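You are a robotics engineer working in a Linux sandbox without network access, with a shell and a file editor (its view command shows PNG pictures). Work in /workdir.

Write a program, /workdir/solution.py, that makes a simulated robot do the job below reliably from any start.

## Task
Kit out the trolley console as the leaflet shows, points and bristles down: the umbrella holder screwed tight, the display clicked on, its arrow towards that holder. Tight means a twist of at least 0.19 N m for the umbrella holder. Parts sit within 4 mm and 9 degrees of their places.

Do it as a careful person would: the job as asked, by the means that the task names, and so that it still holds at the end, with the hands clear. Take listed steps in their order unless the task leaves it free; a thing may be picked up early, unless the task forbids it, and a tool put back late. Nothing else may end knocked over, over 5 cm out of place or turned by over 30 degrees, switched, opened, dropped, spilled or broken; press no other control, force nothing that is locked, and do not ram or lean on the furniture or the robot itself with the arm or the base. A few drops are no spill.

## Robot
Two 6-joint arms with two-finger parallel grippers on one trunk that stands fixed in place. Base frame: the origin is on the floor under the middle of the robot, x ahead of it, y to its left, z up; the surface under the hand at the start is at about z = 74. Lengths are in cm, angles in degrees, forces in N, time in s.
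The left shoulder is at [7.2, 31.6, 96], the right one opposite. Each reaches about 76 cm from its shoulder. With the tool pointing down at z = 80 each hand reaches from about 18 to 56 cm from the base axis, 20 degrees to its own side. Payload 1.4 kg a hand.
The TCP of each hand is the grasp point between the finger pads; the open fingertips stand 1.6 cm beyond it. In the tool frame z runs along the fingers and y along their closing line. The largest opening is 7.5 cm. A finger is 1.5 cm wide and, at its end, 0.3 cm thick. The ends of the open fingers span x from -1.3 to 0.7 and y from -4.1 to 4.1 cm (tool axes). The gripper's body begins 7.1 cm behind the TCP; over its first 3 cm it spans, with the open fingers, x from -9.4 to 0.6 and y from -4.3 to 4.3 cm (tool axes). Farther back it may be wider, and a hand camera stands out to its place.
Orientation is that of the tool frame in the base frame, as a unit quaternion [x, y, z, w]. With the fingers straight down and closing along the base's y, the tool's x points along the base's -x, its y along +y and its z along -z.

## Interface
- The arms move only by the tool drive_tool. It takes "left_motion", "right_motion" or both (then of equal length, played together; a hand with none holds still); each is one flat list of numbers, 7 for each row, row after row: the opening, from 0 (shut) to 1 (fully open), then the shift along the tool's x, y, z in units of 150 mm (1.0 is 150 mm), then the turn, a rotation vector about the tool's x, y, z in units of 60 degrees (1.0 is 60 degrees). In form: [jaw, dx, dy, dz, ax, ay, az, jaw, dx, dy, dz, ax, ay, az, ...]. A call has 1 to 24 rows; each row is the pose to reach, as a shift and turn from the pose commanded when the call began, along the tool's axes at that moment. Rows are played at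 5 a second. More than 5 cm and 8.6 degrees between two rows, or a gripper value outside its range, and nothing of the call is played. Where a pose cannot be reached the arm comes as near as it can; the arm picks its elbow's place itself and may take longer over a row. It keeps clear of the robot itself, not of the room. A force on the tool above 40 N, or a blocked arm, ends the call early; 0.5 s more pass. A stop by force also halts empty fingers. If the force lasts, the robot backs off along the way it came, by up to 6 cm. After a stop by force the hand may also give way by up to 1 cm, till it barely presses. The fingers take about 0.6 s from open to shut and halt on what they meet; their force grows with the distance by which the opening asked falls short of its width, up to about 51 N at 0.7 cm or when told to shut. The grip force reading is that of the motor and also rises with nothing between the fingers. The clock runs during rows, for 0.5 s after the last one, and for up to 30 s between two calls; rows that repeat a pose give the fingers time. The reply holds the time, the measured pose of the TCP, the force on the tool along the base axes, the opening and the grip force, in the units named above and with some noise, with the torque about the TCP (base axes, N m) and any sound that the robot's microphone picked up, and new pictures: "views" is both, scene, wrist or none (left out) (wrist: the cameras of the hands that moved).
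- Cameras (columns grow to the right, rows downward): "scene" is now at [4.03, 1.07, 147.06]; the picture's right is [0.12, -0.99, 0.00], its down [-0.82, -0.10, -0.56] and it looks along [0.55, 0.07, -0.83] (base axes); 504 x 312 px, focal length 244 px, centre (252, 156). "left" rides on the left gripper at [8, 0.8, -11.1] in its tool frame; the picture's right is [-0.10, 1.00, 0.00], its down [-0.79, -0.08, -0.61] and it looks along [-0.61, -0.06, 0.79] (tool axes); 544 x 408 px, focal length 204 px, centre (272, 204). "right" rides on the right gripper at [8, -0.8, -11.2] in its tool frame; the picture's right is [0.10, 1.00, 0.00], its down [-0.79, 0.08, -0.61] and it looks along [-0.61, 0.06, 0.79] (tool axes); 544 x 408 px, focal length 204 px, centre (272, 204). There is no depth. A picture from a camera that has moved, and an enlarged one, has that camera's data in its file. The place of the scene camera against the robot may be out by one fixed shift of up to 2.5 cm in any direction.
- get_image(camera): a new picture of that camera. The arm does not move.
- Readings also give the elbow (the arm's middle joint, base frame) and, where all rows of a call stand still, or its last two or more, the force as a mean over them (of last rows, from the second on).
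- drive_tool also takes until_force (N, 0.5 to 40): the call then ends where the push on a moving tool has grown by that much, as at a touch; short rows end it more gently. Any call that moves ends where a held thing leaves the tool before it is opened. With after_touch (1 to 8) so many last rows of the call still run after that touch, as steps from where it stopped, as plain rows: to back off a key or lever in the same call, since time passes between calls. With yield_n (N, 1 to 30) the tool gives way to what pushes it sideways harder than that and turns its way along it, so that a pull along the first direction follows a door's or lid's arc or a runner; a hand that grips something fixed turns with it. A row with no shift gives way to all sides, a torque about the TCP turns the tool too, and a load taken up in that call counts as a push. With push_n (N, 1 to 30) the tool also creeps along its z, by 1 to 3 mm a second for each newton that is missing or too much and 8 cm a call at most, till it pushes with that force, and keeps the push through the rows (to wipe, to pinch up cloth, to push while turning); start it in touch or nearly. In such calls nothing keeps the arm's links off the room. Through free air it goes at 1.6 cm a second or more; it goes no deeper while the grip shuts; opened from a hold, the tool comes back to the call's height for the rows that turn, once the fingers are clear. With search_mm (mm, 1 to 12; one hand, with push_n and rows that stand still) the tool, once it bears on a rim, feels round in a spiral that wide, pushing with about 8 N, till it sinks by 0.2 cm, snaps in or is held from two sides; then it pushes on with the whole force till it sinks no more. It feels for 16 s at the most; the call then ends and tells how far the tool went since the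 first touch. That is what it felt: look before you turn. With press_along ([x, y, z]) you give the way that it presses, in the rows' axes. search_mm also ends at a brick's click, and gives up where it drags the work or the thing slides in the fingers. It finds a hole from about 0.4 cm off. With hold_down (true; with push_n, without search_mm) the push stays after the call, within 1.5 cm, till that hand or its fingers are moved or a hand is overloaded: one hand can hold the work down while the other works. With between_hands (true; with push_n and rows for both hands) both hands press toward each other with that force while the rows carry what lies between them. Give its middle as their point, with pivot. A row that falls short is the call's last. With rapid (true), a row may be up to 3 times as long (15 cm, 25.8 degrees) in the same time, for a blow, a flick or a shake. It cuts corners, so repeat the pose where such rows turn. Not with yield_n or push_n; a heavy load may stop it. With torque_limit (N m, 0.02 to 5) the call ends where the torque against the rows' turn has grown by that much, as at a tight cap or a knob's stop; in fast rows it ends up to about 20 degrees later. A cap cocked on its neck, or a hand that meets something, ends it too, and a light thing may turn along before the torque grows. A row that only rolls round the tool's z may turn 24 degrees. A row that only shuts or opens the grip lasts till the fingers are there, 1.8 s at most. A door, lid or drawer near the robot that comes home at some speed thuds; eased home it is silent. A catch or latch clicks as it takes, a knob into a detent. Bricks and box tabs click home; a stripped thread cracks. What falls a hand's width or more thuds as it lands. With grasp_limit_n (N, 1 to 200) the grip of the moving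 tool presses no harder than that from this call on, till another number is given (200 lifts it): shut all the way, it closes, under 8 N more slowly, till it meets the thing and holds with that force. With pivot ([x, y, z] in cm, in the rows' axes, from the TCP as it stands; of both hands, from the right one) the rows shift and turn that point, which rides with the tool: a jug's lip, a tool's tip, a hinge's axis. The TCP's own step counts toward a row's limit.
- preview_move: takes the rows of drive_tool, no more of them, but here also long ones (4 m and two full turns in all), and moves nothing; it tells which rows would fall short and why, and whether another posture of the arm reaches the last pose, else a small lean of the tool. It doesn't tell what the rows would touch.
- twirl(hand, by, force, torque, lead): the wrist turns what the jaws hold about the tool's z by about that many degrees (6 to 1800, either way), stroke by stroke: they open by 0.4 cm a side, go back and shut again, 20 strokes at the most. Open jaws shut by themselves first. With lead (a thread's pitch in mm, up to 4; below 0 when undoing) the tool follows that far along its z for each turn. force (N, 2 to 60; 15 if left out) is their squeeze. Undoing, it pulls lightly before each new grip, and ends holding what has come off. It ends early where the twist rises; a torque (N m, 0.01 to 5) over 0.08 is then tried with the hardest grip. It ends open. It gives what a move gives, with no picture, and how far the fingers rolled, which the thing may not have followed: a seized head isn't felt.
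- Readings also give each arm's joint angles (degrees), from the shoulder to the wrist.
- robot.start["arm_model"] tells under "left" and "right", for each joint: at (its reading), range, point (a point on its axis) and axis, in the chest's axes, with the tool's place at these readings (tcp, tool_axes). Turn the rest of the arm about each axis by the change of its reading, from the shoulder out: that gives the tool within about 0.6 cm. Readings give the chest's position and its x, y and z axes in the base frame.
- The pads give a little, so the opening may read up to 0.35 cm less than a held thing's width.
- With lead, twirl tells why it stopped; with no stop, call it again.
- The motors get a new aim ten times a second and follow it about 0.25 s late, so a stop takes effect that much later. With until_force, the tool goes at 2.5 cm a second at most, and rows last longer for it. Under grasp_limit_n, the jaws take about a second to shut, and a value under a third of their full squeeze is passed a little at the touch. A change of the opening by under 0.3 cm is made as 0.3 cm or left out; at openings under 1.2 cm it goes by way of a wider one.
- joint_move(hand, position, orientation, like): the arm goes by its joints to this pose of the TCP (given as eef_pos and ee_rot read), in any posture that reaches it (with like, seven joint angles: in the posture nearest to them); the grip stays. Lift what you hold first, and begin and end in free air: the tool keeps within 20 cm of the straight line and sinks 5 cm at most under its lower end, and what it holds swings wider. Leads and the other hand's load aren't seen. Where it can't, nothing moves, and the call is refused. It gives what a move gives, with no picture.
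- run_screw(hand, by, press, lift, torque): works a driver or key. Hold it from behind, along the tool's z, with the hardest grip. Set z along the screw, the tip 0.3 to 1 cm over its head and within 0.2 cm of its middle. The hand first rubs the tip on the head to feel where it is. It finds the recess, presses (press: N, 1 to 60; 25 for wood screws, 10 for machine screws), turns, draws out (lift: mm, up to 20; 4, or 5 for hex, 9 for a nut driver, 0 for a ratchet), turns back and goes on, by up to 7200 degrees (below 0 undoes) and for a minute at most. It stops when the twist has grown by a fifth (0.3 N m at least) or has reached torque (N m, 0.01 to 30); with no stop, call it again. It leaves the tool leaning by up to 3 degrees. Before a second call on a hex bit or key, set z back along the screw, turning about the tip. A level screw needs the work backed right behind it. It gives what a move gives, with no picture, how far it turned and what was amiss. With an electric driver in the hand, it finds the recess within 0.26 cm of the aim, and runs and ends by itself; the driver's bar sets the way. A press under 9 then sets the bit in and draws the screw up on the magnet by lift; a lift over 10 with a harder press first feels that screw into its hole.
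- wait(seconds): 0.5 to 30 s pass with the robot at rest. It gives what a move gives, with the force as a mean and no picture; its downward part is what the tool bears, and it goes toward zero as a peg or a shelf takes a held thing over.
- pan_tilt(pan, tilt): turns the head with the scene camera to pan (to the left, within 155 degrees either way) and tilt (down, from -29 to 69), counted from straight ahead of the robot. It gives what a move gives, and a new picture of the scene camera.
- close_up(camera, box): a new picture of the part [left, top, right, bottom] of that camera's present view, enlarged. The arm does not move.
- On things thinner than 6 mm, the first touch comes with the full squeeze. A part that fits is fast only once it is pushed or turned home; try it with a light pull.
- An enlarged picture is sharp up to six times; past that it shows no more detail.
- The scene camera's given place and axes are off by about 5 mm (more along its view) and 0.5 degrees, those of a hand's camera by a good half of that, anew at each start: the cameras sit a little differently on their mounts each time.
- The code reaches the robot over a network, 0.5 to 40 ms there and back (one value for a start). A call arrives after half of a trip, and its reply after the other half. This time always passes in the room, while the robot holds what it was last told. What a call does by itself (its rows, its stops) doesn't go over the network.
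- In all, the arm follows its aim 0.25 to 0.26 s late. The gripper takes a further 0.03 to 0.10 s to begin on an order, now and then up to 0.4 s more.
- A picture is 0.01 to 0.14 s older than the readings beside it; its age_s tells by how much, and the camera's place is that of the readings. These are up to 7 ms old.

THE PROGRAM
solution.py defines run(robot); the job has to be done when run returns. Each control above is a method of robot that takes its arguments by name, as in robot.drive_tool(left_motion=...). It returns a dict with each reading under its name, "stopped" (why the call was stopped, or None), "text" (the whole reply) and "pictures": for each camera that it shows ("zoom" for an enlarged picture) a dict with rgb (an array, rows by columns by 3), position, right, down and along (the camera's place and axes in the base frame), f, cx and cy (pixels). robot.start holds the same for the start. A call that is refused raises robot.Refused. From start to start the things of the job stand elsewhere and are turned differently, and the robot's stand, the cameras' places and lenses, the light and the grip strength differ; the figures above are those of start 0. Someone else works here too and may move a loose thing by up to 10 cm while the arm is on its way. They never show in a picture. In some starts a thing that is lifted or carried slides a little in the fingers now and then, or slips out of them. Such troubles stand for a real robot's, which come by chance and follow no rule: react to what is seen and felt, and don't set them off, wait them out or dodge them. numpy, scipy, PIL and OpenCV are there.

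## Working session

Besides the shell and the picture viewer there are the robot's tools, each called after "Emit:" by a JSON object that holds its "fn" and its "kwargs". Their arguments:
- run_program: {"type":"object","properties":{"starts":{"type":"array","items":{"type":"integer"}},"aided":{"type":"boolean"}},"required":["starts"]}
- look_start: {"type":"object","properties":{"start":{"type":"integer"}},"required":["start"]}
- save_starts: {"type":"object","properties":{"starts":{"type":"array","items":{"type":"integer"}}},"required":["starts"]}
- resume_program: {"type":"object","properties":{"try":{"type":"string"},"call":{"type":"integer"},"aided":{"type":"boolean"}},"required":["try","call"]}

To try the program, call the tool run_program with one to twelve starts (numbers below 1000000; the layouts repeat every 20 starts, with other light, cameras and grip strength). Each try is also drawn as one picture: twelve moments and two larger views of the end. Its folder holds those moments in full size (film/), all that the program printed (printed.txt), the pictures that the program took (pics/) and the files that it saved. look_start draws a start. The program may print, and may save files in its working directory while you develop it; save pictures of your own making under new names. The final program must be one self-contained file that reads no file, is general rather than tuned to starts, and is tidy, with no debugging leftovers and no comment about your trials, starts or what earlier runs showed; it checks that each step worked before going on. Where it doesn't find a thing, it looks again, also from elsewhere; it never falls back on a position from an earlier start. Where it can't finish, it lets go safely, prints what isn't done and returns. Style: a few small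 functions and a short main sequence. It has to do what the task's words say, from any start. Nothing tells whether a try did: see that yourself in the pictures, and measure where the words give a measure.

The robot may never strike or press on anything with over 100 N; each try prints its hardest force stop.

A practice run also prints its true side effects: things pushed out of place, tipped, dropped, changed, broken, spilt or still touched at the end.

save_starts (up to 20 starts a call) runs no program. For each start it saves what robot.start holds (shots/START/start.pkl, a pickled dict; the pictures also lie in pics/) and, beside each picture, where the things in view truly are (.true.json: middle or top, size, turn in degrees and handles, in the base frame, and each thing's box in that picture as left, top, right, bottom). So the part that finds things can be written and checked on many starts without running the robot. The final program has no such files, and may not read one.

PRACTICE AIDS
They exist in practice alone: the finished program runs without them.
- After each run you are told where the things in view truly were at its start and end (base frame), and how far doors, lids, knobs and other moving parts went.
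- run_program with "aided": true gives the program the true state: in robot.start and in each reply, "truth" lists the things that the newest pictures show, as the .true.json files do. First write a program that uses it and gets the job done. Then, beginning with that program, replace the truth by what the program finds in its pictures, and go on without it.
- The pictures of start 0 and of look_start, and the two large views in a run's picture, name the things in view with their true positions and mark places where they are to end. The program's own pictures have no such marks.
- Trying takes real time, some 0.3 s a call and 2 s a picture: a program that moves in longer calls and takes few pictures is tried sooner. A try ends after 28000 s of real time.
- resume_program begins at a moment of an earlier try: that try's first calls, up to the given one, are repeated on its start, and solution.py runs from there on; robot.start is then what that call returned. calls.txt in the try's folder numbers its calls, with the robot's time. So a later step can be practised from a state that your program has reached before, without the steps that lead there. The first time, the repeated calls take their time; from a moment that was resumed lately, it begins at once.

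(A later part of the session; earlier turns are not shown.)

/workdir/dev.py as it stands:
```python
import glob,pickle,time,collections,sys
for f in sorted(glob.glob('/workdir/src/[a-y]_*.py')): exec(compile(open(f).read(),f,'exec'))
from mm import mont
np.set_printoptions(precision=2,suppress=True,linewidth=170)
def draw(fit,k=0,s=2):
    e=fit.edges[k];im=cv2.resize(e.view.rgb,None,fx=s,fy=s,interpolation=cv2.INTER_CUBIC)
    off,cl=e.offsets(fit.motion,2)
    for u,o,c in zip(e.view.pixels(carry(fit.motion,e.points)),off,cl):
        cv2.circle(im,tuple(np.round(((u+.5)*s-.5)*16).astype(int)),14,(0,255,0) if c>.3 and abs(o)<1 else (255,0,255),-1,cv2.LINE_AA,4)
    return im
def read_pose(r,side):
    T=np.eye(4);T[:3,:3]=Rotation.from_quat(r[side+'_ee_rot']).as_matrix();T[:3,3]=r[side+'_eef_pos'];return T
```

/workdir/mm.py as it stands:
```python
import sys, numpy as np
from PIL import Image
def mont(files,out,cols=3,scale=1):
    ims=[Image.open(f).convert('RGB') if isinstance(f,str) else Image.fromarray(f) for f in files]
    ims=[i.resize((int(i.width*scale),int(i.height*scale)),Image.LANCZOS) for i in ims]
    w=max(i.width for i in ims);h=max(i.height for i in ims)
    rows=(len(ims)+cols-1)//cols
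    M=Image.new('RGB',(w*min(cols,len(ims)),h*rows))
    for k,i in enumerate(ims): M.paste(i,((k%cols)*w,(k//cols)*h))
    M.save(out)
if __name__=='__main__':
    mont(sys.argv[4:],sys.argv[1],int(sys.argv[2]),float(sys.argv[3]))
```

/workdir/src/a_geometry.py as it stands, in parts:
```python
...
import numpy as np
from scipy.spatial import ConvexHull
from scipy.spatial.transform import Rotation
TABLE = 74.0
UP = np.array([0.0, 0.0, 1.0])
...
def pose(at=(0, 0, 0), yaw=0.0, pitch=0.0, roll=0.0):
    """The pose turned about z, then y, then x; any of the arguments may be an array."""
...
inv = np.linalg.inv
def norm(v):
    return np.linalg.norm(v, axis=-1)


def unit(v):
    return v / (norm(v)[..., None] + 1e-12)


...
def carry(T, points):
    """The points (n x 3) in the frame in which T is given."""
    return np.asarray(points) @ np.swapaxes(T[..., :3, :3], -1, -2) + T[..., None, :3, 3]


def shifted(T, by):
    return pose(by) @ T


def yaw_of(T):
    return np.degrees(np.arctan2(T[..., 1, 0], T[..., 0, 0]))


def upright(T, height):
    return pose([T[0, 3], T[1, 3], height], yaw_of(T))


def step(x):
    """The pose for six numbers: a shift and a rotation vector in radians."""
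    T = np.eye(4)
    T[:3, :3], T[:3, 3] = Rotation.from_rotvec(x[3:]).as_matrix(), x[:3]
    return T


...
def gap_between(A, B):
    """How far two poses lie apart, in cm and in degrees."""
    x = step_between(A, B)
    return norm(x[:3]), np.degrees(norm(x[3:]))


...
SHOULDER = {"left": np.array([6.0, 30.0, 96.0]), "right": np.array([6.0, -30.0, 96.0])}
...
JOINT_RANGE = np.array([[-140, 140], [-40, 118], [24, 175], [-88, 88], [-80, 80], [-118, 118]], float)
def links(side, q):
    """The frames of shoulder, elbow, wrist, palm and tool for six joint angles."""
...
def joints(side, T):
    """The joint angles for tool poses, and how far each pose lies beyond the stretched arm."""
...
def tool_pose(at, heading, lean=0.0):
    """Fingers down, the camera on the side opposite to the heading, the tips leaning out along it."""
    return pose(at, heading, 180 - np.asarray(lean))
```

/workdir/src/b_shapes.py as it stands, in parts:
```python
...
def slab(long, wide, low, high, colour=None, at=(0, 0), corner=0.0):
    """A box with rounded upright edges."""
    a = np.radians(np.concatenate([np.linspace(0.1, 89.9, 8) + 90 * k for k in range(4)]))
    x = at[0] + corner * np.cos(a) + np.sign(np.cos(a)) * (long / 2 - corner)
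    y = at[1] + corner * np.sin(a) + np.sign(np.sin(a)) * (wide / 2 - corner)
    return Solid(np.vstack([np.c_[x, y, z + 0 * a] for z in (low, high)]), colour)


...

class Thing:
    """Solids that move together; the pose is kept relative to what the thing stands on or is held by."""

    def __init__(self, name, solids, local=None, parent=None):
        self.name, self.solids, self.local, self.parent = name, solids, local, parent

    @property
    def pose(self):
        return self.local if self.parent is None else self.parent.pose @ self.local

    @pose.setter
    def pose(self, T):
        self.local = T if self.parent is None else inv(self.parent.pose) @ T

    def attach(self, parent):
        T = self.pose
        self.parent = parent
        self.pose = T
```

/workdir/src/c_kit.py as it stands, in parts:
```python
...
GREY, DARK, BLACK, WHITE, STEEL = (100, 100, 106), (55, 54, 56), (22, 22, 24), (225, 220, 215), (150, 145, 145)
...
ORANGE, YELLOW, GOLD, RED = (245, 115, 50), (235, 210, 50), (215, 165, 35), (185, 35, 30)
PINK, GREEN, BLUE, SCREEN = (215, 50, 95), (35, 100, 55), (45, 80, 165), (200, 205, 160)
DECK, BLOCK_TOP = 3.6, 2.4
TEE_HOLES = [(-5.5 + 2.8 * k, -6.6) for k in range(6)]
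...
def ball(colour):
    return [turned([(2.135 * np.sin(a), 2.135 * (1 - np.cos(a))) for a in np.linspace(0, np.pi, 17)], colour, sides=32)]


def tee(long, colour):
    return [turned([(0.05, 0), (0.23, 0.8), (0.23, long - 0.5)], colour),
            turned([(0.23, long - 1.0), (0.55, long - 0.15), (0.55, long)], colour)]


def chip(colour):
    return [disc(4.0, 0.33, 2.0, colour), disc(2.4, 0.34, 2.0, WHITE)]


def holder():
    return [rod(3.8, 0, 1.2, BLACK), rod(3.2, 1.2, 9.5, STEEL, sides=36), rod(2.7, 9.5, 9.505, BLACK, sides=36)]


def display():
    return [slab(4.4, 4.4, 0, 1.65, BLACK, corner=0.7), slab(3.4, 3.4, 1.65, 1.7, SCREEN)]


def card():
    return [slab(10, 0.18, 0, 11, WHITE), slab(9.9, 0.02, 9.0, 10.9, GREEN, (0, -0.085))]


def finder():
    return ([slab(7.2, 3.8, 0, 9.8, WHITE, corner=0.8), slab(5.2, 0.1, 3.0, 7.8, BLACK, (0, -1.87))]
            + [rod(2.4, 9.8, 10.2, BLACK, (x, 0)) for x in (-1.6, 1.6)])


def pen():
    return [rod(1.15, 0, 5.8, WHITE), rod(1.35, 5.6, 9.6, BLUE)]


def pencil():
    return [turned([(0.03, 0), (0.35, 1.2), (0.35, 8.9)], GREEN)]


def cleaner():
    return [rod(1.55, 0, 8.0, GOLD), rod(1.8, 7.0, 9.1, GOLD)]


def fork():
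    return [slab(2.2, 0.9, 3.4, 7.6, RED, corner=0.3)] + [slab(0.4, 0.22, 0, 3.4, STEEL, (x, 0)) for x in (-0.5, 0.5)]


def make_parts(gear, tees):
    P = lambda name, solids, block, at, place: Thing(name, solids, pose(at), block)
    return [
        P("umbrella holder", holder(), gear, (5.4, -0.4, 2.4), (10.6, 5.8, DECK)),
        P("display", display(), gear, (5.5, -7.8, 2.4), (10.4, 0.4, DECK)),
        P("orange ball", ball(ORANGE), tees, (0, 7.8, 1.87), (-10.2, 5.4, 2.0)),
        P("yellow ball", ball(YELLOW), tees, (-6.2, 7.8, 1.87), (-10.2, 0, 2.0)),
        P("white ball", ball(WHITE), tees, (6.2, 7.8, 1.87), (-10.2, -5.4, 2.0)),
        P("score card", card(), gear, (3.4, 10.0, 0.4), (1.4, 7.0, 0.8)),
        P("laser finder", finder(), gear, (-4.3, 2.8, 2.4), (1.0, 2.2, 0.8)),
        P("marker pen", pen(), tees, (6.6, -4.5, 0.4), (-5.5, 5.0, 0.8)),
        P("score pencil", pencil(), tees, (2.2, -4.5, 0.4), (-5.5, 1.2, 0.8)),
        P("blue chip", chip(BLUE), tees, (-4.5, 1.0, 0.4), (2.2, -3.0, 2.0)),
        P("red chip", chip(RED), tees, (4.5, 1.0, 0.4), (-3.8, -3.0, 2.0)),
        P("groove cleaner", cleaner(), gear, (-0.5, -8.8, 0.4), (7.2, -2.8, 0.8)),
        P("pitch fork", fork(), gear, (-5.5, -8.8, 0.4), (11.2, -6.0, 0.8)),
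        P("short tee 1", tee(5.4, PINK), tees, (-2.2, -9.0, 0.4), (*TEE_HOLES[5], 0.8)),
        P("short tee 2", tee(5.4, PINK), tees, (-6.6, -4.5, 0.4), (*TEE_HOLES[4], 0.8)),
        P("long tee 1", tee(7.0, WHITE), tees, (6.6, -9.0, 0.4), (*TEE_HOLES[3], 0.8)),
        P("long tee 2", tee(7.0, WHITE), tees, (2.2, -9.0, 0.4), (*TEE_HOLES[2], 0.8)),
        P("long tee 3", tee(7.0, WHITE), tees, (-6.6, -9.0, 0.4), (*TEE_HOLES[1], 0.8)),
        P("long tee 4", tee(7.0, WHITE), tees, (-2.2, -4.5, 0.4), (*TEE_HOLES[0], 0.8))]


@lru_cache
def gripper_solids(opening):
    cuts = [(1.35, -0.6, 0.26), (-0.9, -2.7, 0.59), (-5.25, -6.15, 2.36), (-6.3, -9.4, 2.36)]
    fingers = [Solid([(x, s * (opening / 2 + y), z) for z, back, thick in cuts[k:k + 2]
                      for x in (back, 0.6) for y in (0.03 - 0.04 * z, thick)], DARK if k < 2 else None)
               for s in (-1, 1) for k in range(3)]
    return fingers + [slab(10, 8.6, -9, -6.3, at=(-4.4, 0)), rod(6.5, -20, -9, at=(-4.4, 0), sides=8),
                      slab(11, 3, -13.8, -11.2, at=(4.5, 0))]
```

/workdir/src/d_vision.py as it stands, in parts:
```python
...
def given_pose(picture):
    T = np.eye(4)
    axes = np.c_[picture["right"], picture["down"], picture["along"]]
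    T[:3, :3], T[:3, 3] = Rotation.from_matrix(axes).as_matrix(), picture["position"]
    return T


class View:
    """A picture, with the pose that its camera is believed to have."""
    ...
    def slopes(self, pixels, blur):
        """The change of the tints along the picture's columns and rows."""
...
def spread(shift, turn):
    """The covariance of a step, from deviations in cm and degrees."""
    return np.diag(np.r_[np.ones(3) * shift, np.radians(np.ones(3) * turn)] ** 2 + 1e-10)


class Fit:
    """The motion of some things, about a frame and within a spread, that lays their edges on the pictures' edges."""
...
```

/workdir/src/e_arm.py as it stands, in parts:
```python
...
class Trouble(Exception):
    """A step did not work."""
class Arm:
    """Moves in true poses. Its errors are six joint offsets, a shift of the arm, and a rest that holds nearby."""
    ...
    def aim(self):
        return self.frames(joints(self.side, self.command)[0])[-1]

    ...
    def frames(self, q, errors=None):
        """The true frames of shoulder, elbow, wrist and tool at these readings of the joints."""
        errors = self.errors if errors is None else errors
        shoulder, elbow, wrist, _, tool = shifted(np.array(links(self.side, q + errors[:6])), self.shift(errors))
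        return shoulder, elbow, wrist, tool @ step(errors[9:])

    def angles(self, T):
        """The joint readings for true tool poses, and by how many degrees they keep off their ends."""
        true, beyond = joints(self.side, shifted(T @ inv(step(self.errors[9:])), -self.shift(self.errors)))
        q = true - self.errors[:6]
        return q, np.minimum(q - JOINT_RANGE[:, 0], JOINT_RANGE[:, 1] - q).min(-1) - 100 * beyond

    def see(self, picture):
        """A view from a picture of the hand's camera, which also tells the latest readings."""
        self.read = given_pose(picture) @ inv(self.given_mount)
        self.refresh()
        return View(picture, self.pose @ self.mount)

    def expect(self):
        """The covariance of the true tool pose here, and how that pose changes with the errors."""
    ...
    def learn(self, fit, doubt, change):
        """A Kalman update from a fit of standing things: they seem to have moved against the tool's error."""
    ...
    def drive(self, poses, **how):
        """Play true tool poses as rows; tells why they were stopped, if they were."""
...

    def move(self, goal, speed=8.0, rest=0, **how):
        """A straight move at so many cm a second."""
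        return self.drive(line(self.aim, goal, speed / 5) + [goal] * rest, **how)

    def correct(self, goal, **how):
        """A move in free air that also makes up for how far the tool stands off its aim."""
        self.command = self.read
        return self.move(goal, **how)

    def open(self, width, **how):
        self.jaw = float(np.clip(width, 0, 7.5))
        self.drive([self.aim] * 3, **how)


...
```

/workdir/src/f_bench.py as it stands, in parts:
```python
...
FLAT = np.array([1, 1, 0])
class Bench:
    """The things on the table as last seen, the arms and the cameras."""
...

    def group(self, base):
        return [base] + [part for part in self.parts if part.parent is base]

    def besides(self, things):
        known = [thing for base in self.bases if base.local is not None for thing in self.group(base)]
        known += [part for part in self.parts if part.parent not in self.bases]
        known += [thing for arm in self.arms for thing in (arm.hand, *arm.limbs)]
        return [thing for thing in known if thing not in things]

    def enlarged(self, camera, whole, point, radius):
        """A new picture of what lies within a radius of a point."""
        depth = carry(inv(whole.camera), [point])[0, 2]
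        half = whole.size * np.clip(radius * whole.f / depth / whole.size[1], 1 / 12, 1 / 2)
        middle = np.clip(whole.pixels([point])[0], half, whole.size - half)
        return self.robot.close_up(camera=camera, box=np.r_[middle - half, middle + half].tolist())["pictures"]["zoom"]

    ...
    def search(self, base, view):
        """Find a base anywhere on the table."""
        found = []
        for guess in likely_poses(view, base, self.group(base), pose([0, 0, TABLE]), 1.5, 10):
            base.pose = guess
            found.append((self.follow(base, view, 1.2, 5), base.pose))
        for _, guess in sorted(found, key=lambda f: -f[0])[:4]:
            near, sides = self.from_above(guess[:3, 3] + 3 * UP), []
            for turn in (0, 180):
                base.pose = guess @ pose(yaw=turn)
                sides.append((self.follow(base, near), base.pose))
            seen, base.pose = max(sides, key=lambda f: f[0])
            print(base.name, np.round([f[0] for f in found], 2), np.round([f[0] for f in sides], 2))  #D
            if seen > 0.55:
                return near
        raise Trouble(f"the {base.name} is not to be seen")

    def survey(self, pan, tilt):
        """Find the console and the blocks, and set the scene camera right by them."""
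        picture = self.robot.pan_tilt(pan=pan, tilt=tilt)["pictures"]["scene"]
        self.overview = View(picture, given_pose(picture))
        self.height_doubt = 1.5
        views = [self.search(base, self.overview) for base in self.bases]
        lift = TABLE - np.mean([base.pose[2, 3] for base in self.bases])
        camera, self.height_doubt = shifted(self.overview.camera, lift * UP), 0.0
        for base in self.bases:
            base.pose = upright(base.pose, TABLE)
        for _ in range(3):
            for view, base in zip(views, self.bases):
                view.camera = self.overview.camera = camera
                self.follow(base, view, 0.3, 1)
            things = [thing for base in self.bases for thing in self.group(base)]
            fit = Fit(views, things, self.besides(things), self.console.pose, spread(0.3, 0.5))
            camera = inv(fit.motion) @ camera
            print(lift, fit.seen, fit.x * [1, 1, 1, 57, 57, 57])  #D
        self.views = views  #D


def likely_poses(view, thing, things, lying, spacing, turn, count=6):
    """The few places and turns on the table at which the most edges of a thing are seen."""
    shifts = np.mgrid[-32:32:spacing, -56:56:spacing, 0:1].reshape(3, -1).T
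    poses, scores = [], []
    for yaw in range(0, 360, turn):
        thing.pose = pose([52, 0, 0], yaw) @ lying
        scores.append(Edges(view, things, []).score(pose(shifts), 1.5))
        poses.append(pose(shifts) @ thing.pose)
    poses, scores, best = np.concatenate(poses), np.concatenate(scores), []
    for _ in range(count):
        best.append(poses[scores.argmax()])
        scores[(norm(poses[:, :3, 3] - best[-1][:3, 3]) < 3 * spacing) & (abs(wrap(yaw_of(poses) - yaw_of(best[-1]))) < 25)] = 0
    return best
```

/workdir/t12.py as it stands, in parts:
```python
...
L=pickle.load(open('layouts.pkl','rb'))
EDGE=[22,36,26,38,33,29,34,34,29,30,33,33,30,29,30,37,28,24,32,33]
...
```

```bash
cd /workdir && python3 - <<'E'
s=open('src/c_kit.py').read()
a=s.index('def make_parts');b=s.index('@lru_cache\ndef gripper_solids')
s=s[:a]+'''ANY_WAY, BY_FACES, BY_SIDES = range(0, 360, 15), (0, 180), (0, 90, 180, 270)


class Part(Thing):
    """A part: where it waits on its block, where it goes on the console, and how wide and high it is gripped."""

    def __init__(self, name, solids, block, at, place, width, height, headings=ANY_WAY):
        super().__init__(name, solids, pose(at), block)
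        self.block, self.home, self.place = block, pose(at), pose(place)
        self.width, self.height, self.headings = width, height, headings
        self.round = headings is ANY_WAY
        self.points = surface(solids, 0.8)
        self.length = self.points[:, 2].max()

    @property
    def middle(self):
        return carry(self.pose, [self.length / 2 * UP])[0]


def make_parts(gear, tees):
    """The parts in the order of the leaflet."""
    return [
        Part("umbrella holder", holder(), gear, (5.4, -0.4, 2.4), (10.6, 5.8, DECK), 3.2, 8.2),
        Part("display", display(), gear, (5.5, -7.8, 2.4), (10.4, 0.4, DECK), 4.4, 1.3, BY_SIDES),
        Part("orange ball", ball(ORANGE), tees, (0, 7.8, 1.87), (-10.2, 5.4, 2.0), 4.27, 2.3),
        Part("yellow ball", ball(YELLOW), tees, (-6.2, 7.8, 1.87), (-10.2, 0, 2.0), 4.27, 2.3),
        Part("white ball", ball(WHITE), tees, (6.2, 7.8, 1.87), (-10.2, -5.4, 2.0), 4.27, 2.3),
        Part("score card", card(), gear, (3.4, 10.0, 0.4), (1.4, 7.0, 0.8), 0.2, 9.2, BY_FACES),
        Part("laser finder", finder(), gear, (-4.3, 2.8, 2.4), (1.0, 2.2, 0.8), 3.8, 8.0, BY_FACES),
        Part("marker pen", pen(), tees, (6.6, -4.5, 0.4), (-5.5, 5.0, 0.8), 1.35, 8.0),
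        Part("score pencil", pencil(), tees, (2.2, -4.5, 0.4), (-5.5, 1.2, 0.8), 0.7, 7.8),
        Part("blue chip", chip(BLUE), tees, (-4.5, 1.0, 0.4), (2.2, -3.0, 2.0), 0.33, 3.6, BY_FACES),
        Part("red chip", chip(RED), tees, (4.5, 1.0, 0.4), (-3.8, -3.0, 2.0), 0.33, 3.6, BY_FACES),
        Part("groove cleaner", cleaner(), gear, (-0.5, -8.8, 0.4), (7.2, -2.8, 0.8), 1.8, 8.0),
        Part("pitch fork", fork(), gear, (-5.5, -8.8, 0.4), (11.2, -6.0, 0.8), 0.9, 6.4, BY_FACES),
        Part("short tee 1", tee(5.4, PINK), tees, (-2.2, -9.0, 0.4), (*TEE_HOLES[5], 0.8), 1.1, 5.2),
        Part("short tee 2", tee(5.4, PINK), tees, (-6.6, -4.5, 0.4), (*TEE_HOLES[4], 0.8), 1.1, 5.2),
        Part("long tee 1", tee(7.0, WHITE), tees, (6.6, -9.0, 0.4), (*TEE_HOLES[3], 0.8), 1.1, 6.8),
        Part("long tee 2", tee(7.0, WHITE), tees, (2.2, -9.0, 0.4), (*TEE_HOLES[2], 0.8), 1.1, 6.8),
        Part("long tee 3", tee(7.0, WHITE), tees, (-6.6, -9.0, 0.4), (*TEE_HOLES[1], 0.8), 1.1, 6.8),
        Part("long tee 4", tee(7.0, WHITE), tees, (-2.2, -4.5, 0.4), (*TEE_HOLES[0], 0.8), 1.1, 6.8)]


'''+s[b:]+'''

@lru_cache
def gripper_points(opening, spacing):
    solids = gripper_solids(opening)
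    return np.vstack([surface(solids[:6], spacing) + 0.2 * UP, surface(solids[6:], 2.5 * spacing)])
'''
open('src/c_kit.py','w').write(s)
s=open('src/b_shapes.py').read()
s=s.replace('''class Thing:''','''def surface(solids, spacing):
    """Points spread over the corners, edges and faces of solids."""
    points = [solid.points for solid in solids] + [solid.edge_points for solid in solids]
    for solid in solids:
        grid = np.mgrid[tuple(map(slice, solid.points.min(0), solid.points.max(0) + spacing, [spacing] * 3))].reshape(3, -1).T
        out = grid @ solid.planes[:, :3].T + solid.planes[:, 3]
        grid = (grid - out.max(1)[:, None] * solid.planes[out.argmax(1), :3])[abs(out.max(1)) < spacing]
        points.append(grid[solid.distance(grid, 1) < 0.01])
    points = np.vstack(points)
    return points[np.unique(np.round(points / spacing), axis=0, return_index=True)[1]]


class Thing:''')
open('src/b_shapes.py','w').write(s)
s=open('src/c_kit.py').read()
s=s.replace("self.length = self.points[:, 2].max()","self.length = max(solid.points[:, 2].max() for solid in solids)")
open('src/c_kit.py','w').write(s)
s=open('src/e_arm.py').read()
a=s.index('    def correct');b=s.index('    def open')
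s=s[:a]+'''    def nudge(self, goal, **how):
        """A move that also makes up for how far the tool now stands off its aim."""
        return self.move(goal @ inv(self.pose) @ self.aim, **how)

'''+s[b:]
open('src/e_arm.py','w').write(s)
E
cat > src/g_plan.py <<'E'


# ---------------------------------------------------------------- choosing grips and ways

PAD = pose([-0.15, 0, 0.75])
LEANS = np.array([0, 8, 15, 22, 30, 38, 46, 55, 65])
LIFT = 3.5


def clearance(things, points, most):
    """The least distance from the things, up to `most`, for each set of points (sets x points x 3)."""
    flat = points.reshape(-1, 3)
    distance = np.full(len(flat), float(most))
    low = np.flatnonzero(flat[:, 2] < TABLE + 25)
    x, y, z = flat[low].T.copy()
    for thing in things:
        corners = carry(thing.pose, np.vstack([solid.points for solid in thing.solids]))
        start, end = corners.min(0) - most, corners.max(0) + most
        near = low[(z < end[2]) & (x > start[0]) & (x < end[0]) & (y > start[1]) & (y < end[1])]
        own = carry(inv(thing.pose), flat[near])
        for solid in thing.solids:
            if len(near) and np.ptp(solid.points[:, 2]) > 0.1:
                distance[near] = np.minimum(distance[near], solid.distance(own, most))
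    return distance.reshape(points.shape[:-1]).min(-1)


def merit(bench, arm, tools, opening, spared, lift=LIFT):
    """How well each tool pose keeps off the joints' ends and off other things; below zero it will not do."""
    slack = np.minimum(arm.angles(tools)[1], arm.angles(shifted(tools, lift * UP))[1])
    value, able = np.minimum(slack - 2, -1.0), slack > 2
    points = carry(tools[able], gripper_points(opening, 0.5))
    room = clearance([t for t in [*bench.parts, bench.leaflet] if t not in spared], points, 1.5)
    floor = np.minimum(clearance([b for b in bench.bases if b not in spared], points, 1), points[..., 2].min(-1) - TABLE)
    value[able] = np.where((room > 0.2) & (floor > 0), 10 + np.minimum(slack[able], 12) / 2 + 8 * np.sqrt(abs(room)), -1)
    return value


def sight(bench, arm, tools, point, part):
    """From 0 to 1, how freely the hand's camera sees a point from each tool pose."""
    rays = np.linspace((tools @ arm.mount)[..., :3, 3], point, 50, axis=-2)
    return np.maximum(clearance([p for p in bench.parts if p is not part], rays, 1), 0)


def grips(part):
    """Tool poses in the part's frame: headings x leans."""
    return tool_pose(part.height * UP, np.array(part.headings)[:, None], LEANS) @ inv(PAD)


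def seat_for(bench, part):
    """Where the part is let go: at its place, or as much higher as keeps the fingers off the deck."""
    return shifted(bench.console.pose @ part.place, max(DECK + 1.3 - part.place[2, 3] - part.height, 0) * UP)


def placing_merit(bench, arm, part, tools):
    mouth = carry(bench.console.pose, [[*part.place[:2, 3], DECK]])[0]
    value = merit(bench, arm, tools, part.width + 0.8, [part])
    return value + 5 * (value > 0) * sight(bench, arm, tools, mouth, part)


def choose_grip(bench, arm, part):
    """The best grip that serves both where the part is and where it goes, and its merit."""
    options = grips(part)
    taking = merit(bench, arm, part.pose @ options, part.width + 1.8, [part])
    placing = placing_merit(bench, arm, part, seat_for(bench, part) @ options)
    if part.round:
        placing = placing.max(0)
    worst = np.minimum(taking, placing)
    value = np.where(worst > 0, 20 + (taking + placing) / 2 - abs(LEANS - 10) / 5, worst)
    best = np.unravel_index(value.argmax(), value.shape)
    say(part.name, "heading", part.headings[best[0]], "lean", LEANS[best[1]], "merit", value[best])  #D
    return options[best], value[best]


def route(bench, arm, goal):
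    """Joint readings along a smooth way to a tool pose that keeps the hand and its load clear."""
    load = [arm.held] if arm.held else []
    points = np.vstack([gripper_points(round(arm.opening), 1.2)] + [carry(part.local, part.points) for part in load])
    things = [t for t in [*bench.bases, *bench.parts, bench.leaflet] if t not in load]
    ends, rng = np.array([arm.aim, goal]), np.random.default_rng(0)
    best = np.inf, None, None
    for width in (1, 3, 5, 8):
        out = unit((ends[:, :3, 3] - SHOULDER[arm.side]) * FLAT)
        rise = rng.uniform(0, 1, (16, 1, 1)) * 0.6 + rng.uniform(0, 0.4, (16, 2, 1))
        tilts = Rotation.from_rotvec((np.cross(out, UP) * rise * rng.uniform(0.2, 1, (16, 2, 1))).reshape(-1, 3))
        vias = shifted(ends, 24 * rise * UP + width * (rng.standard_normal((16, 2, 3)) - out / 2))
        vias[..., :3, :3] = tilts.as_matrix().reshape(16, 2, 3, 3) @ ends[:, :3, :3]
        knots = np.tile(arm.angles(ends)[0][[0, 0, 1, 1]], (16, 1, 1))
        knots[:, 1:3] = np.clip(arm.angles(vias)[0], JOINT_RANGE[:, 0] + 2, JOINT_RANGE[:, 1] - 2)
        tools = arm.frames(curve(knots, 28))[-1]
        swept = carry(tools, points)
        room = np.minimum(clearance(things, swept, 3.5), swept[..., 2].min(-1) - TABLE)
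        steps = norm(np.gradient(tools[..., :3, 3], axis=1))
        cost = (steps * (1 + (3.5 - room) ** 3)).sum(1) + 100 * np.maximum(room[0, [0, -1]].min() - room.min(1), 0)
        k = cost.argmin()
        best = min(best, (cost[k], knots[k], room[k]), key=lambda b: b[0])
        if best[2][7:-7].min() > 2.5 and best[2].min() > best[2][[0, -1]].min() - 0.2:
            break
    say("route", width, best[0], best[2][::3])  #D
    if best[2].min() < min(0.3, best[2][0] - 0.1):
        raise Trouble("there is no free way for the hand")
    return curve(best[1], 400)


def curve(knots, count):
    t = (1 - np.cos(np.linspace(0, np.pi, count))) / 2
    return np.c_[(1 - t) ** 3, 3 * t * (1 - t) ** 2, 3 * t ** 2 * (1 - t), t ** 3] @ knots


def travel(bench, arm, goal):
    arm.sweep(route(bench, arm, goal))


# ---------------------------------------------------------------- bringing the work within reach

def ease(arm, part, poses):
    """For each pose of a part, how easily the arm reaches it there with the hand near upright."""
    options = grips(part)[::3 if part.round else 1, :6].reshape(-1, 4, 4)
    slack = arm.angles(shifted(poses, LIFT * UP)[:, None] @ options)[1].reshape(len(poses), -1, 6)
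    return np.minimum(slack, 22 - LEANS[:6] / 2).max((1, 2))


def table_room(bench, base, poses):
    """For each pose of a base, its distance from the other bases and how far it keeps behind the table's edge."""
    rim = carry(poses, surface(base.solids[1:2], 1.5) * FLAT + UP)
    others = [t for t in [*bench.bases, bench.leaflet, *bench.parts] if t is not base and t.parent is None]
    return clearance(others, rim, 2), rim[..., 0].min(1) - bench.table_edge


def console_path(bench):
    """Poses through which to slide the console to where both arms reach all its places."""
    start = bench.console.pose
    grid = np.mgrid[-30:7:1.5, -15:15.1:1.5, -240:241:7.5]
    x, y, yaw = grid.reshape(3, -1)
    poses = pose(start[:3, 3] + np.c_[x, y, 0 * x], yaw_of(start) + yaw)
    poses = poses
    free = poses[:, 0, 3] > bench.table_edge + 8
    room, inside = np.full((2, len(x)), -9.0)
    room[free], inside[free] = table_room(bench, bench.console, poses[free])
    toll = 1 + 2 * (2 - room) ** 2 + np.maximum(-inside, 0) + 1000 * ((room < -0.7) | (inside < -4))
    index = np.arange(len(x)).reshape(grid.shape[1:])
    pairs = np.hstack([[index[1:-1, 1:-1, 1:-1].ravel(), np.roll(index, np.array(way) - 1, (0, 1, 2))[1:-1, 1:-1, 1:-1].ravel()]
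                       for way in np.ndindex(3, 3, 3)])
    lengths = norm(np.diff(np.c_[x, y, yaw / 6][pairs], axis=0)[0]) * toll[pairs[1]]
    here = norm(np.c_[x, y, yaw]).argmin()
    cost, before = dijkstra(csr_matrix((lengths, pairs), (len(x),) * 2), indices=here, return_predecessors=True)
    goals = np.flatnonzero((cost < 1500) & (room > 0.5) & (inside > 0) & (inside < 10))
    eases = np.array([ease(bench.arm_for(p), p, poses[goals] @ p.place) for p in bench.parts[:2] + bench.parts[5:14]])
    nodes = [goals[(eases.min(0) + eases.mean(0) + room[goals] - cost[goals] / 100).argmax()]]
    say("console goal", poses[nodes[0], :2, 3], yaw_of(poses[nodes[0]]), cost[nodes[0]], eases[:, list(goals).index(nodes[0])].round())  #D
    while nodes[-1] != here:
        nodes.append(before[nodes[-1]])
    say("room", room[nodes].min(), inside[nodes].min(), len(nodes))  #D
    return poses[nodes[::-1]]


# where the console's walls can be pinched: the place, the heading of the closing line's normal, and the wall's thickness
PINCHES = [((0.5, 6.48), 0, 4.6), ((-10.2, 2.7), 0, 1.0), ((-10.2, -2.7), 0, 1.0)] + [((-12.96, y), 90, 1.1) for y in (-5.4, 0, 5.4)]


def choose_pinch(bench, path):
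    """The arm and the grip that take the console farthest along the path."""
    found = []
    for arm in bench.arms:
        for at, heading, width in PINCHES:
            options = (tool_pose([*at, DECK - 0.4 - width / 12], [[heading], [heading + 180]], LEANS[1:7]) @ inv(PAD)).reshape(-1, 4, 4)
            able = merit(bench, arm, path @ options[:, None], width + 1.6, [bench.console], 3) > 0
            for grip, count in zip(options, np.cumprod(able, 1).sum(1)):
                found.append(((count - 1) * (2 + width) - abs(grip[2, 0] - 0.35) - abs(at[1]) / 10, arm, grip, width, count))
    return max(found, key=lambda f: f[0])[1:]
E
python3 - <<'E'
s=open('/workdir/src/a_geometry.py').read()
s=s.replace('from scipy.spatial import ConvexHull','from scipy.sparse import csr_matrix\nfrom scipy.sparse.csgraph import dijkstra\nfrom scipy.spatial import ConvexHull')
open('/workdir/src/a_geometry.py','w').write(s)
s=open('/workdir/src/e_arm.py').read()
s=s.replace('''    def move(self''','''    def sweep(self, way):
        """Follow a finely spaced way of joint readings through free air, gently at both ends."""
        tools = self.frames(way)[-1]
        pace = np.max([np.array(gap_between(A, B)) / [5, 8] for A, B in zip(tools[::10], tools[1::10])])
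        self.drive(tools[np.linspace(0, len(tools) - 1, int(1.15 * pace * len(tools)) + 4).round().astype(int)[1:]])
        if gap_between(self.command, self.read)[0] > 0.4:
            say("resync", gap_between(self.command, self.read))  #D
            self.command = self.read
        if self.reply["stopped"]:
            raise Trouble("the arm was stopped on its way")

    def move(self''')
open('/workdir/src/e_arm.py','w').write(s)
s=open('/workdir/src/f_bench.py').read()
s=s.replace('''    def group(self''','''    def arm_for(self, part):
        return self.left if part.block is self.tee_block else self.right

    def group(self''')
s=s.replace('''        self.views = views  #D
''','''        self.mark_bounds()

    def mark_bounds(self):
        """The table's front edge is the first line across it; the leaflet stands behind the console."""
        corners = [carry(base.pose, base.solids[0].points)[:, 0] for base in self.bases]
        self.leaflet = Thing("leaflet", [slab(6, 46, -3, 30, at=(3, 0))], pose([corners[0].max() + 2.5, self.console.pose[1, 3], TABLE], pitch=15))
        xs = np.arange(np.concatenate(corners).min() - 1, 16, -0.25)
        pixels = self.overview.pixels(np.stack(np.broadcast_arrays(xs[:, None], np.arange(-25, 25), TABLE), -1))
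        lines = norm(np.median(self.overview.slopes(pixels, 1.0)[1], axis=1)) > 0.06
        self.table_edge = xs[lines.argmax()] - 0.5
''')
s=s.replace('print(base.name','say(base.name').replace('print(lift','say(lift')
open('/workdir/src/f_bench.py','w').write(s)
E
cat > src/debug.py <<'E'

import pickle, time, traceback
np.set_printoptions(precision=2,suppress=True,linewidth=200)
def say(*a): print(*[f'{x:.2f}' if isinstance(x,(float,np.floating)) else np.array(x) if isinstance(x,tuple) else x for x in a])
E
sed -i "s#^from mm import mont#from mm import mont\nexec(open('/workdir/src/debug.py').read())#" dev.py
cat > t13.py <<'E'
from dev import *
from t12 import L,EDGE
class R: start=pickle.load(open('shots/0/start.pkl','rb'))
for s in map(int,sys.argv[1:]):
    b=Bench(R)
    for x,T in zip(b.bases,L[s]): x.pose=T
    p=dict(pickle.load(open(f'shots/{s}/start.pkl','rb'))['pictures']['scene']);b.overview=View(p,shifted(given_pose(p),[.2,-.4,-1.6]))
    b.mark_bounds();say('==',s,'edge',b.table_edge,EDGE[s]);b.table_edge=EDGE[s];t=time.time()
    path=console_path(b);t1=time.time()-t;o=[]
    while len(path)>1:
        arm,grip,w,n=choose_pinch(b,path);o.append(f'{arm.side[0]} {w} {np.degrees(np.arcsin(-grip[2,0])):.0f} {n}')
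        if n<2: break
        path=path[n-1:]
    say(o,t1,time.time()-t)
E
python3 t13.py 0 1 2 3 4 5 6 7 8 9 > o1.txt & python3 t13.py 10 11 12 13 14 15 16 17 18 19 > o2.txt; wait; cat o1.txt o2.txt
```

```text
== 0 edge 22.23 22
console goal [32.  1.] -90.00 26.23 [22. 22. 18. 22. 22. 22. 22. 22. 22. 22. 22.]
room 2.00 1.23 16
['l 1.1 8 16'] 1.98 2.09
== 1 edge 32.36 36
console goal [45.5 -1.1] -88.50 18.59 [14. 22.  7. 14. 14. 18. 18. 20. 22. 22. 14.]
room 2.00 0.47 10
['r 4.6 30 10'] 1.43 1.47
== 2 edge 21.97 26
console goal [35.1  0.4] -88.50 30.43 [20. 22. 18. 19. 22. 22. 22. 22. 22. 22. 22.]
room 1.10 0.07 18
['l 4.6 8 18'] 0.78 0.93
== 3 edge 38.97 38
console goal [49.1 -5.8] -102.00 20.15 [14. 22.  7. 14.  7. 11.  7. 14. 22. 22. 11.]
room 2.00 0.17 11
['r 4.6 38 11'] 1.45 1.49
== 4 edge 33.44 33
console goal [42.4 -5. ] -91.00 37.01 [18. 22. 14. 18. 14. 18. 18. 19. 22. 22. 14.]
room 0.95 0.43 17
['r 4.6 30 5', 'r 1.0 38 13'] 0.91 1.09
== 5 edge 28.68 29
console goal [40.  -2.3] -95.00 95.32 [18. 22. 14. 18. 18. 20. 18. 22. 22. 22. 20.]
room -0.08 1.27 17
['l 4.6 30 12', 'r 4.6 15 6'] 0.90 1.14
== 6 edge 33.93 34
console goal [44.7  0.7] -100.00 38.16 [16. 22. 11. 14. 14. 18. 18. 22. 22. 22. 21.]
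room 2.00 0.10 23
['l 4.6 46 11', 'r 4.6 22 13'] 1.41 1.51
== 7 edge 33.60 34
console goal [44.2 -3.4] -91.00 36.25 [16. 22. 11. 18. 14. 18. 18. 19. 22. 22. 14.]
room 2.00 1.23 23
['l 4.6 46 10', 'r 4.6 22 14'] 1.12 1.26
== 8 edge 28.54 29
console goal [39.2  0.9] -87.00 14.12 [18. 22. 14. 18. 22. 22. 22. 22. 22. 22. 21.]
room 2.00 0.92 10
['l 1.1 8 10'] 0.86 0.93
== 9 edge 33.91 30
console goal [39.2 -3.7] -90.00 40.35 [18. 22. 16. 19. 18. 22. 18. 22. 22. 22. 17.]
room 2.00 0.43 25
['r 4.6 46 16', 'l 4.6 22 10'] 1.94 2.19
== 10 edge 33.10 33
console goal [43.  -4.8] -89.50 27.30 [18. 22. 14. 18. 14. 18. 15. 18. 22. 22. 14.]
room 2.00 1.14 16
['r 4.6 30 16'] 2.05 2.12
== 11 edge 33.33 33
console goal [42.4  1.5] -90.50 35.09 [15. 22. 11. 14. 18. 21. 20. 22. 22. 22. 22.]
room 1.25 0.53 21
['l 4.6 15 21'] 1.37 1.50
== 12 edge 33.33 30
console goal [ 41.6 -11.4] -97.50 16.13 [20. 22. 18. 22. 11. 14. 11. 18. 22. 22. 11.]
room 1.56 1.42 8
['r 4.6 8 8'] 1.21 1.26
== 13 edge 28.81 29
console goal [39.5 -3.7] -95.00 29.14 [19. 22. 17. 18. 18. 22. 18. 22. 22. 22. 18.]
room 2.00 0.77 19
['l 4.6 22 19'] 1.57 1.76
== 14 edge 28.76 30
console goal [ 40.6 -11. ] -94.00 19.26 [20. 22. 18. 22. 11. 14. 11. 18. 22. 22. 11.]
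room 2.00 1.06 11
['r 4.6 8 11'] 1.19 1.28
== 15 edge 37.50 37
console goal [47.5 -2.5] -95.00 23.04 [14. 22.  7. 14. 11. 14. 14. 18. 22. 22. 14.]
room 2.00 0.77 13
['r 1.1 38 13'] 1.30 1.37
== 16 edge 28.24 28
console goal [37.2  3.9] -91.00 37.34 [19. 22. 14. 18. 22. 22. 22. 22. 22. 22. 22.]
room 2.00 0.23 25
['r 4.6 46 15', 'l 4.6 8 11'] 0.87 1.22
== 17 edge 23.62 24
console goal [34.5 -5.9] -97.50 25.31 [22. 22. 20. 22. 20. 22. 19. 22. 22. 22. 21.]
room 2.00 0.32 14
['l 4.6 15 14'] 1.34 1.46
== 18 edge 33.10 32
console goal [42.2 -2.4] -92.50 34.88 [18. 22. 14. 18. 14. 20. 18. 22. 22. 22. 16.]
room 2.00 0.94 24
['r 4.6 46 15', 'l 4.6 22 10'] 1.18 1.43
== 19 edge 33.39 33
console goal [42.4 -1.8] -93.00 21.05 [18. 22. 14. 18. 14. 20. 18. 22. 22. 22. 18.]
room 2.00 0.05 11
['r 4.6 22 11'] 1.20 1.25
```

```bash
cd /workdir && python3 - <<'E'
s=open('/workdir/src/f_bench.py').read()
s=s.replace('''

def likely_poses''','''
    def standing(self):
        return [thing for base in self.bases for thing in self.group(base)]

    def from_hand(self, arm, point=None, radius=6.0):
        if point is None:
            return arm.see(self.robot.get_image(camera=arm.side)["pictures"][arm.side])
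        whole = View(self.robot.start["pictures"][arm.side], arm.pose @ arm.mount)
        return arm.see(self.enlarged(arm.side, whole, point, radius))

    def look(self, arm, things=None, view=None):
        """Find out where the hand truly is, from how its camera sees things that stand still."""
        things, view = things or self.standing(), view or self.from_hand(arm)
        doubt, change = arm.expect()
        view.camera = arm.pose @ arm.mount
        fit = Fit([view], things, self.besides(things + arm.limbs), arm.pose, doubt)
        keep("look", fit)  #D
        if fit.seen < 0.5:
            raise Trouble("things are not where they were")
        arm.learn(fit, doubt, change)
        view.camera = arm.pose @ arm.mount
        return view


def likely_poses''',1)
s=s.replace("things = [thing for base in self.bases for thing in self.group(base)]\n            fit","things = self.standing()\n            fit")
open('/workdir/src/f_bench.py','w').write(s)
E
cat > t14.py <<'E'
from dev import *
F=pickle.load(open('fits.pkl','rb'))
def keep(n,f): global last;last=f
for s in map(int,sys.argv[1:]):
    class R: start=pickle.load(open(f'shots/{s}/start.pkl','rb'))
    B,log=pickle.load(open(f'runs/006_start{s}/log.pkl','rb'));D=[f for f in F if f['s']==s]
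    b=Bench(R);first=[];seq=[]
    for x,T in zip(b.bases,D[0]['bases']): x.pose=T
    arms={sd:Arm(R,sd) for sd in SHOULDER}
    for i,(n,r) in enumerate(log[4:]):
        side=n.split()[0]
        for a,out in ((Arm(R,side),first),(arms[side],seq)):
            b.arms=[a];v=a.see(r['pictures'][side])
            if out is seq and i%14==0:
                f=Fit([v],[a.hand],[],v.camera,spread([.3,.3,.55],.3));a.mount=inv(a.pose)@inv(f.motion)@v.camera
            try: b.look(a,None,v)
            except Trouble: pass
            out.append([last.seen,norm(last.x[:3]),57*norm(last.x[3:])])
    first,seq=np.array(first),np.array(seq)
    print(s,'first',np.sort(first[:,0])[:4],'seq',seq[:,0].min().round(2),(seq[:,1]*10).round().astype(int))
E
python3 t14.py 0 1 2 3 4 > o1.txt & python3 t14.py 5 6 7 8 9 > o2.txt; wait; cat o1.txt o2.txt
```

```text
Traceback (most recent call last):
  File "/workdir/t14.py", line 16, in <module>
    try: b.look(a,None,v)
         ~~~~~~^^^^^^^^^^
  File "/workdir/src/f_bench.py", line 113, in look
    keep("look", fit)  #D
    ^^^^
NameError: name 'keep' is not defined
Traceback (most recent call last):
  File "/workdir/t14.py", line 16, in <module>
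    try: b.look(a,None,v)
         ~~~~~~^^^^^^^^^^
  File "/workdir/src/f_bench.py", line 113, in look
    keep("look", fit)  #D
    ^^^^
NameError: name 'keep' is not defined
```

```bash
cd /workdir && sed -i 's/^from dev import \*/exec(open("dev.py").read())/' t14.py; export OMP_NUM_THREADS=1 OPENBLAS_NUM_THREADS=1; python3 t14.py 0 1 2 3 4 > o1.txt & python3 t14.py 5 6 7 8 9 > o2.txt; wait; cat o1.txt o2.txt
```

```text
0 first [0.66 0.7  0.71 0.72] seq 0.65 [2 2 2 1 1 2 2 2 2 1 2 1 2 1 3 3 5 1 1 3 3 1 2 2 5 5 4 2]
1 first [0.69 0.69 0.74 0.74] seq 0.69 [ 2  2  2  1  1  1  1  0  2  1  2  3  1  3 10  5  3  3  2  4  1  1  3  2  8  5  2  2]
2 first [0.65 0.68 0.69 0.72] seq 0.65 [ 6  1  2  2  1  1  1  0  1  1  2  6  1  2 14  7  8  5  2  3  3  2  3  2  3  2  2  3]
3 first [0.66 0.68 0.71 0.72] seq 0.47 [ 8  4  3  1  3  8  3  2  2  2  1  5  3  2 21  3  6  7 11  2  6  6  7  3  7  9  3  2]
4 first [0.67 0.68 0.68 0.69] seq 0.56 [ 4  2  1  2  2  2  2  2  1  2  2  3  2  2 10  8  7  4  1  3  0  3  9  5  2  4  1  3]
5 first [0.68 0.71 0.71 0.71] seq 0.7 [3 1 2 3 1 2 1 1 1 1 1 2 2 2 2 1 1 2 2 3 2 1 1 1 3 4 3 2]
6 first [0.7  0.7  0.71 0.73] seq 0.67 [ 4  2  1  1  4  2  2  1  1  2  2  0  2  1 11 17  5  4  3  3  2  2  3  4  5  3  3  1]
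7 first [0.74 0.74 0.75 0.75] seq 0.74 [5 3 1 1 2 3 2 2 1 1 2 4 1 2 4 2 2 1 2 2 0 1 3 1 3 4 2 2]
8 first [0.66 0.66 0.69 0.72] seq 0.66 [ 3  2  3  1  1  2  1  0  1  2  3  4  3  3 29 11  4  5  7  6  6  1  2  3  6  9  5  4]
9 first [0.69 0.75 0.75 0.76] seq 0.71 [15  6  4  2  7  3  2  4  6  1  3  3  3  2  6  1  4  1  2  2  0  2  2  1  2  2  2  3]
```

```bash
cd /workdir && cat > t5.py <<'E'
from dev import *
from scipy.optimize import least_squares
F=pickle.load(open('fits.pkl','rb'))
for s,side in ((1,'right'),(2,'right'),(3,'left'),(3,'right'),(4,'right'),(6,'right'),(8,'right'),(9,'left'),(0,'right'),(8,'left')):
    D=[f for f in F if f['s']==s and f['side']==side]
    q=np.array([joints(side,f['T'])[0] for f in D]);X=inv(D[0]['T'])@D[0]['C']
    Tt=[f['Ct']@inv(X) for f in D];mid=np.array([0,20,85,75,0,0])
    def res(p,show=False):
        M=pose(p[12:15]+links(side,mid)[-1][:3,3]-links(side,mid+p[:6])[-1][:3,3])@links(side,q+p[:6]+p[15:21]*np.radians(q-mid))[-1]@X@step(np.r_[p[6:9],np.radians(p[9:12])])@inv(X)
        r=np.array([np.r_[a[:3,3]-m[:3,3],np.degrees(Rotation.from_matrix(a[:3,:3]@m[:3,:3].T).as_rotvec())] for a,m in zip(Tt,M)])
        if show: return r
        return np.r_[(r/[.1,.1,.1,.2,.2,.2]).ravel(),p[:6]/3,p[6:9]/.3,p[9:12]/.3,p[12:15]/1,p[15:]/2]
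    o=least_squares(res,np.zeros(21))
    print(s,side[0],'dq',o.x[:6].round(1),'gain',o.x[15:].round(1),'base',o.x[12:15],'res',res(o.x,1).std(0))
E
python3 t5.py
```

```text
1 r dq [ 0.2  0.3  3.6 -8.1  1.1 -2.3] gain [ 0.1  0.6 -0.   0.2 -1.3 -0.2] base [ 0.14 -0.19  0.11] res [0.15 0.1  0.11 0.19 0.22 0.17]
2 r dq [ 0.1  0.1  2.4 -8.1 -0.1  2.4] gain [ 0.2  0.8  0.2 -0.3 -0.8  0.1] base [ 0.34 -0.06 -0.22] res [0.19 0.13 0.12 0.2  0.33 0.13]
3 l dq [ 0.4 -0.7  0.  -2.1  0.1 -0.6] gain [ 0.3  0.7  0.1 -0.4 -0.3 -0.2] base [ 0.13 -0.09 -0.18] res [0.19 0.2  0.1  0.11 0.14 0.25]
3 r dq [ 0.5  2.2 -4.4  6.7  1.5 -1.7] gain [-1.   0.4 -0.9 -0.2 -1.3 -0.1] base [-0.08 -0.45  0.43] res [0.21 0.25 0.22 0.3  0.43 0.35]
4 r dq [-0.   1.   1.5 -5.2  1.7 -0.4] gain [-0.1 -0.4 -0.3 -0.3 -1.  -0.1] base [-0.02 -0.09 -0.14] res [0.24 0.23 0.2  0.25 0.24 0.3 ]
6 r dq [ 0.8  1.3 -0.5 -0.9  2.3 -1.5] gain [ 0.2 -0.7  1.1  0.  -1.5 -0.2] base [-0.27 -0.33  0.15] res [0.15 0.1  0.22 0.34 0.45 0.21]
8 r dq [-0.4  1.1 -7.3 12.9 -1.1 -0.2] gain [-0.8 -1.6 -1.9 -1.1 -0.3 -0.1] base [-0.26 -0.01 -0.56] res [0.17 0.14 0.21 0.17 0.18 0.55]
9 l dq [ 0.8 -0.  -3.8  8.3 -1.4 -2.3] gain [ 0.7 -0.8 -1.6 -0.8 -0.3 -0.3] base [-0.22  0.25 -0.25] res [0.17 0.13 0.09 0.16 0.18 0.28]
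0 r dq [-0.6 -1.1 -1.2  1.5 -0.6 -5.3] gain [ 0.5  1.5  0.4 -0.9 -0.1 -0.1] base [-0.    0.12 -0.46] res [0.11 0.12 0.18 0.3  0.14 0.18]
8 l dq [ 0.5 -1.7 -0.2  2.2  0.8 -0.4] gain [ 0.7  0.9 -0.3 -1.   0.9 -0.3] base [ 0.08 -0.05 -0.54] res [0.07 0.1  0.13 0.41 0.19 0.23]
```

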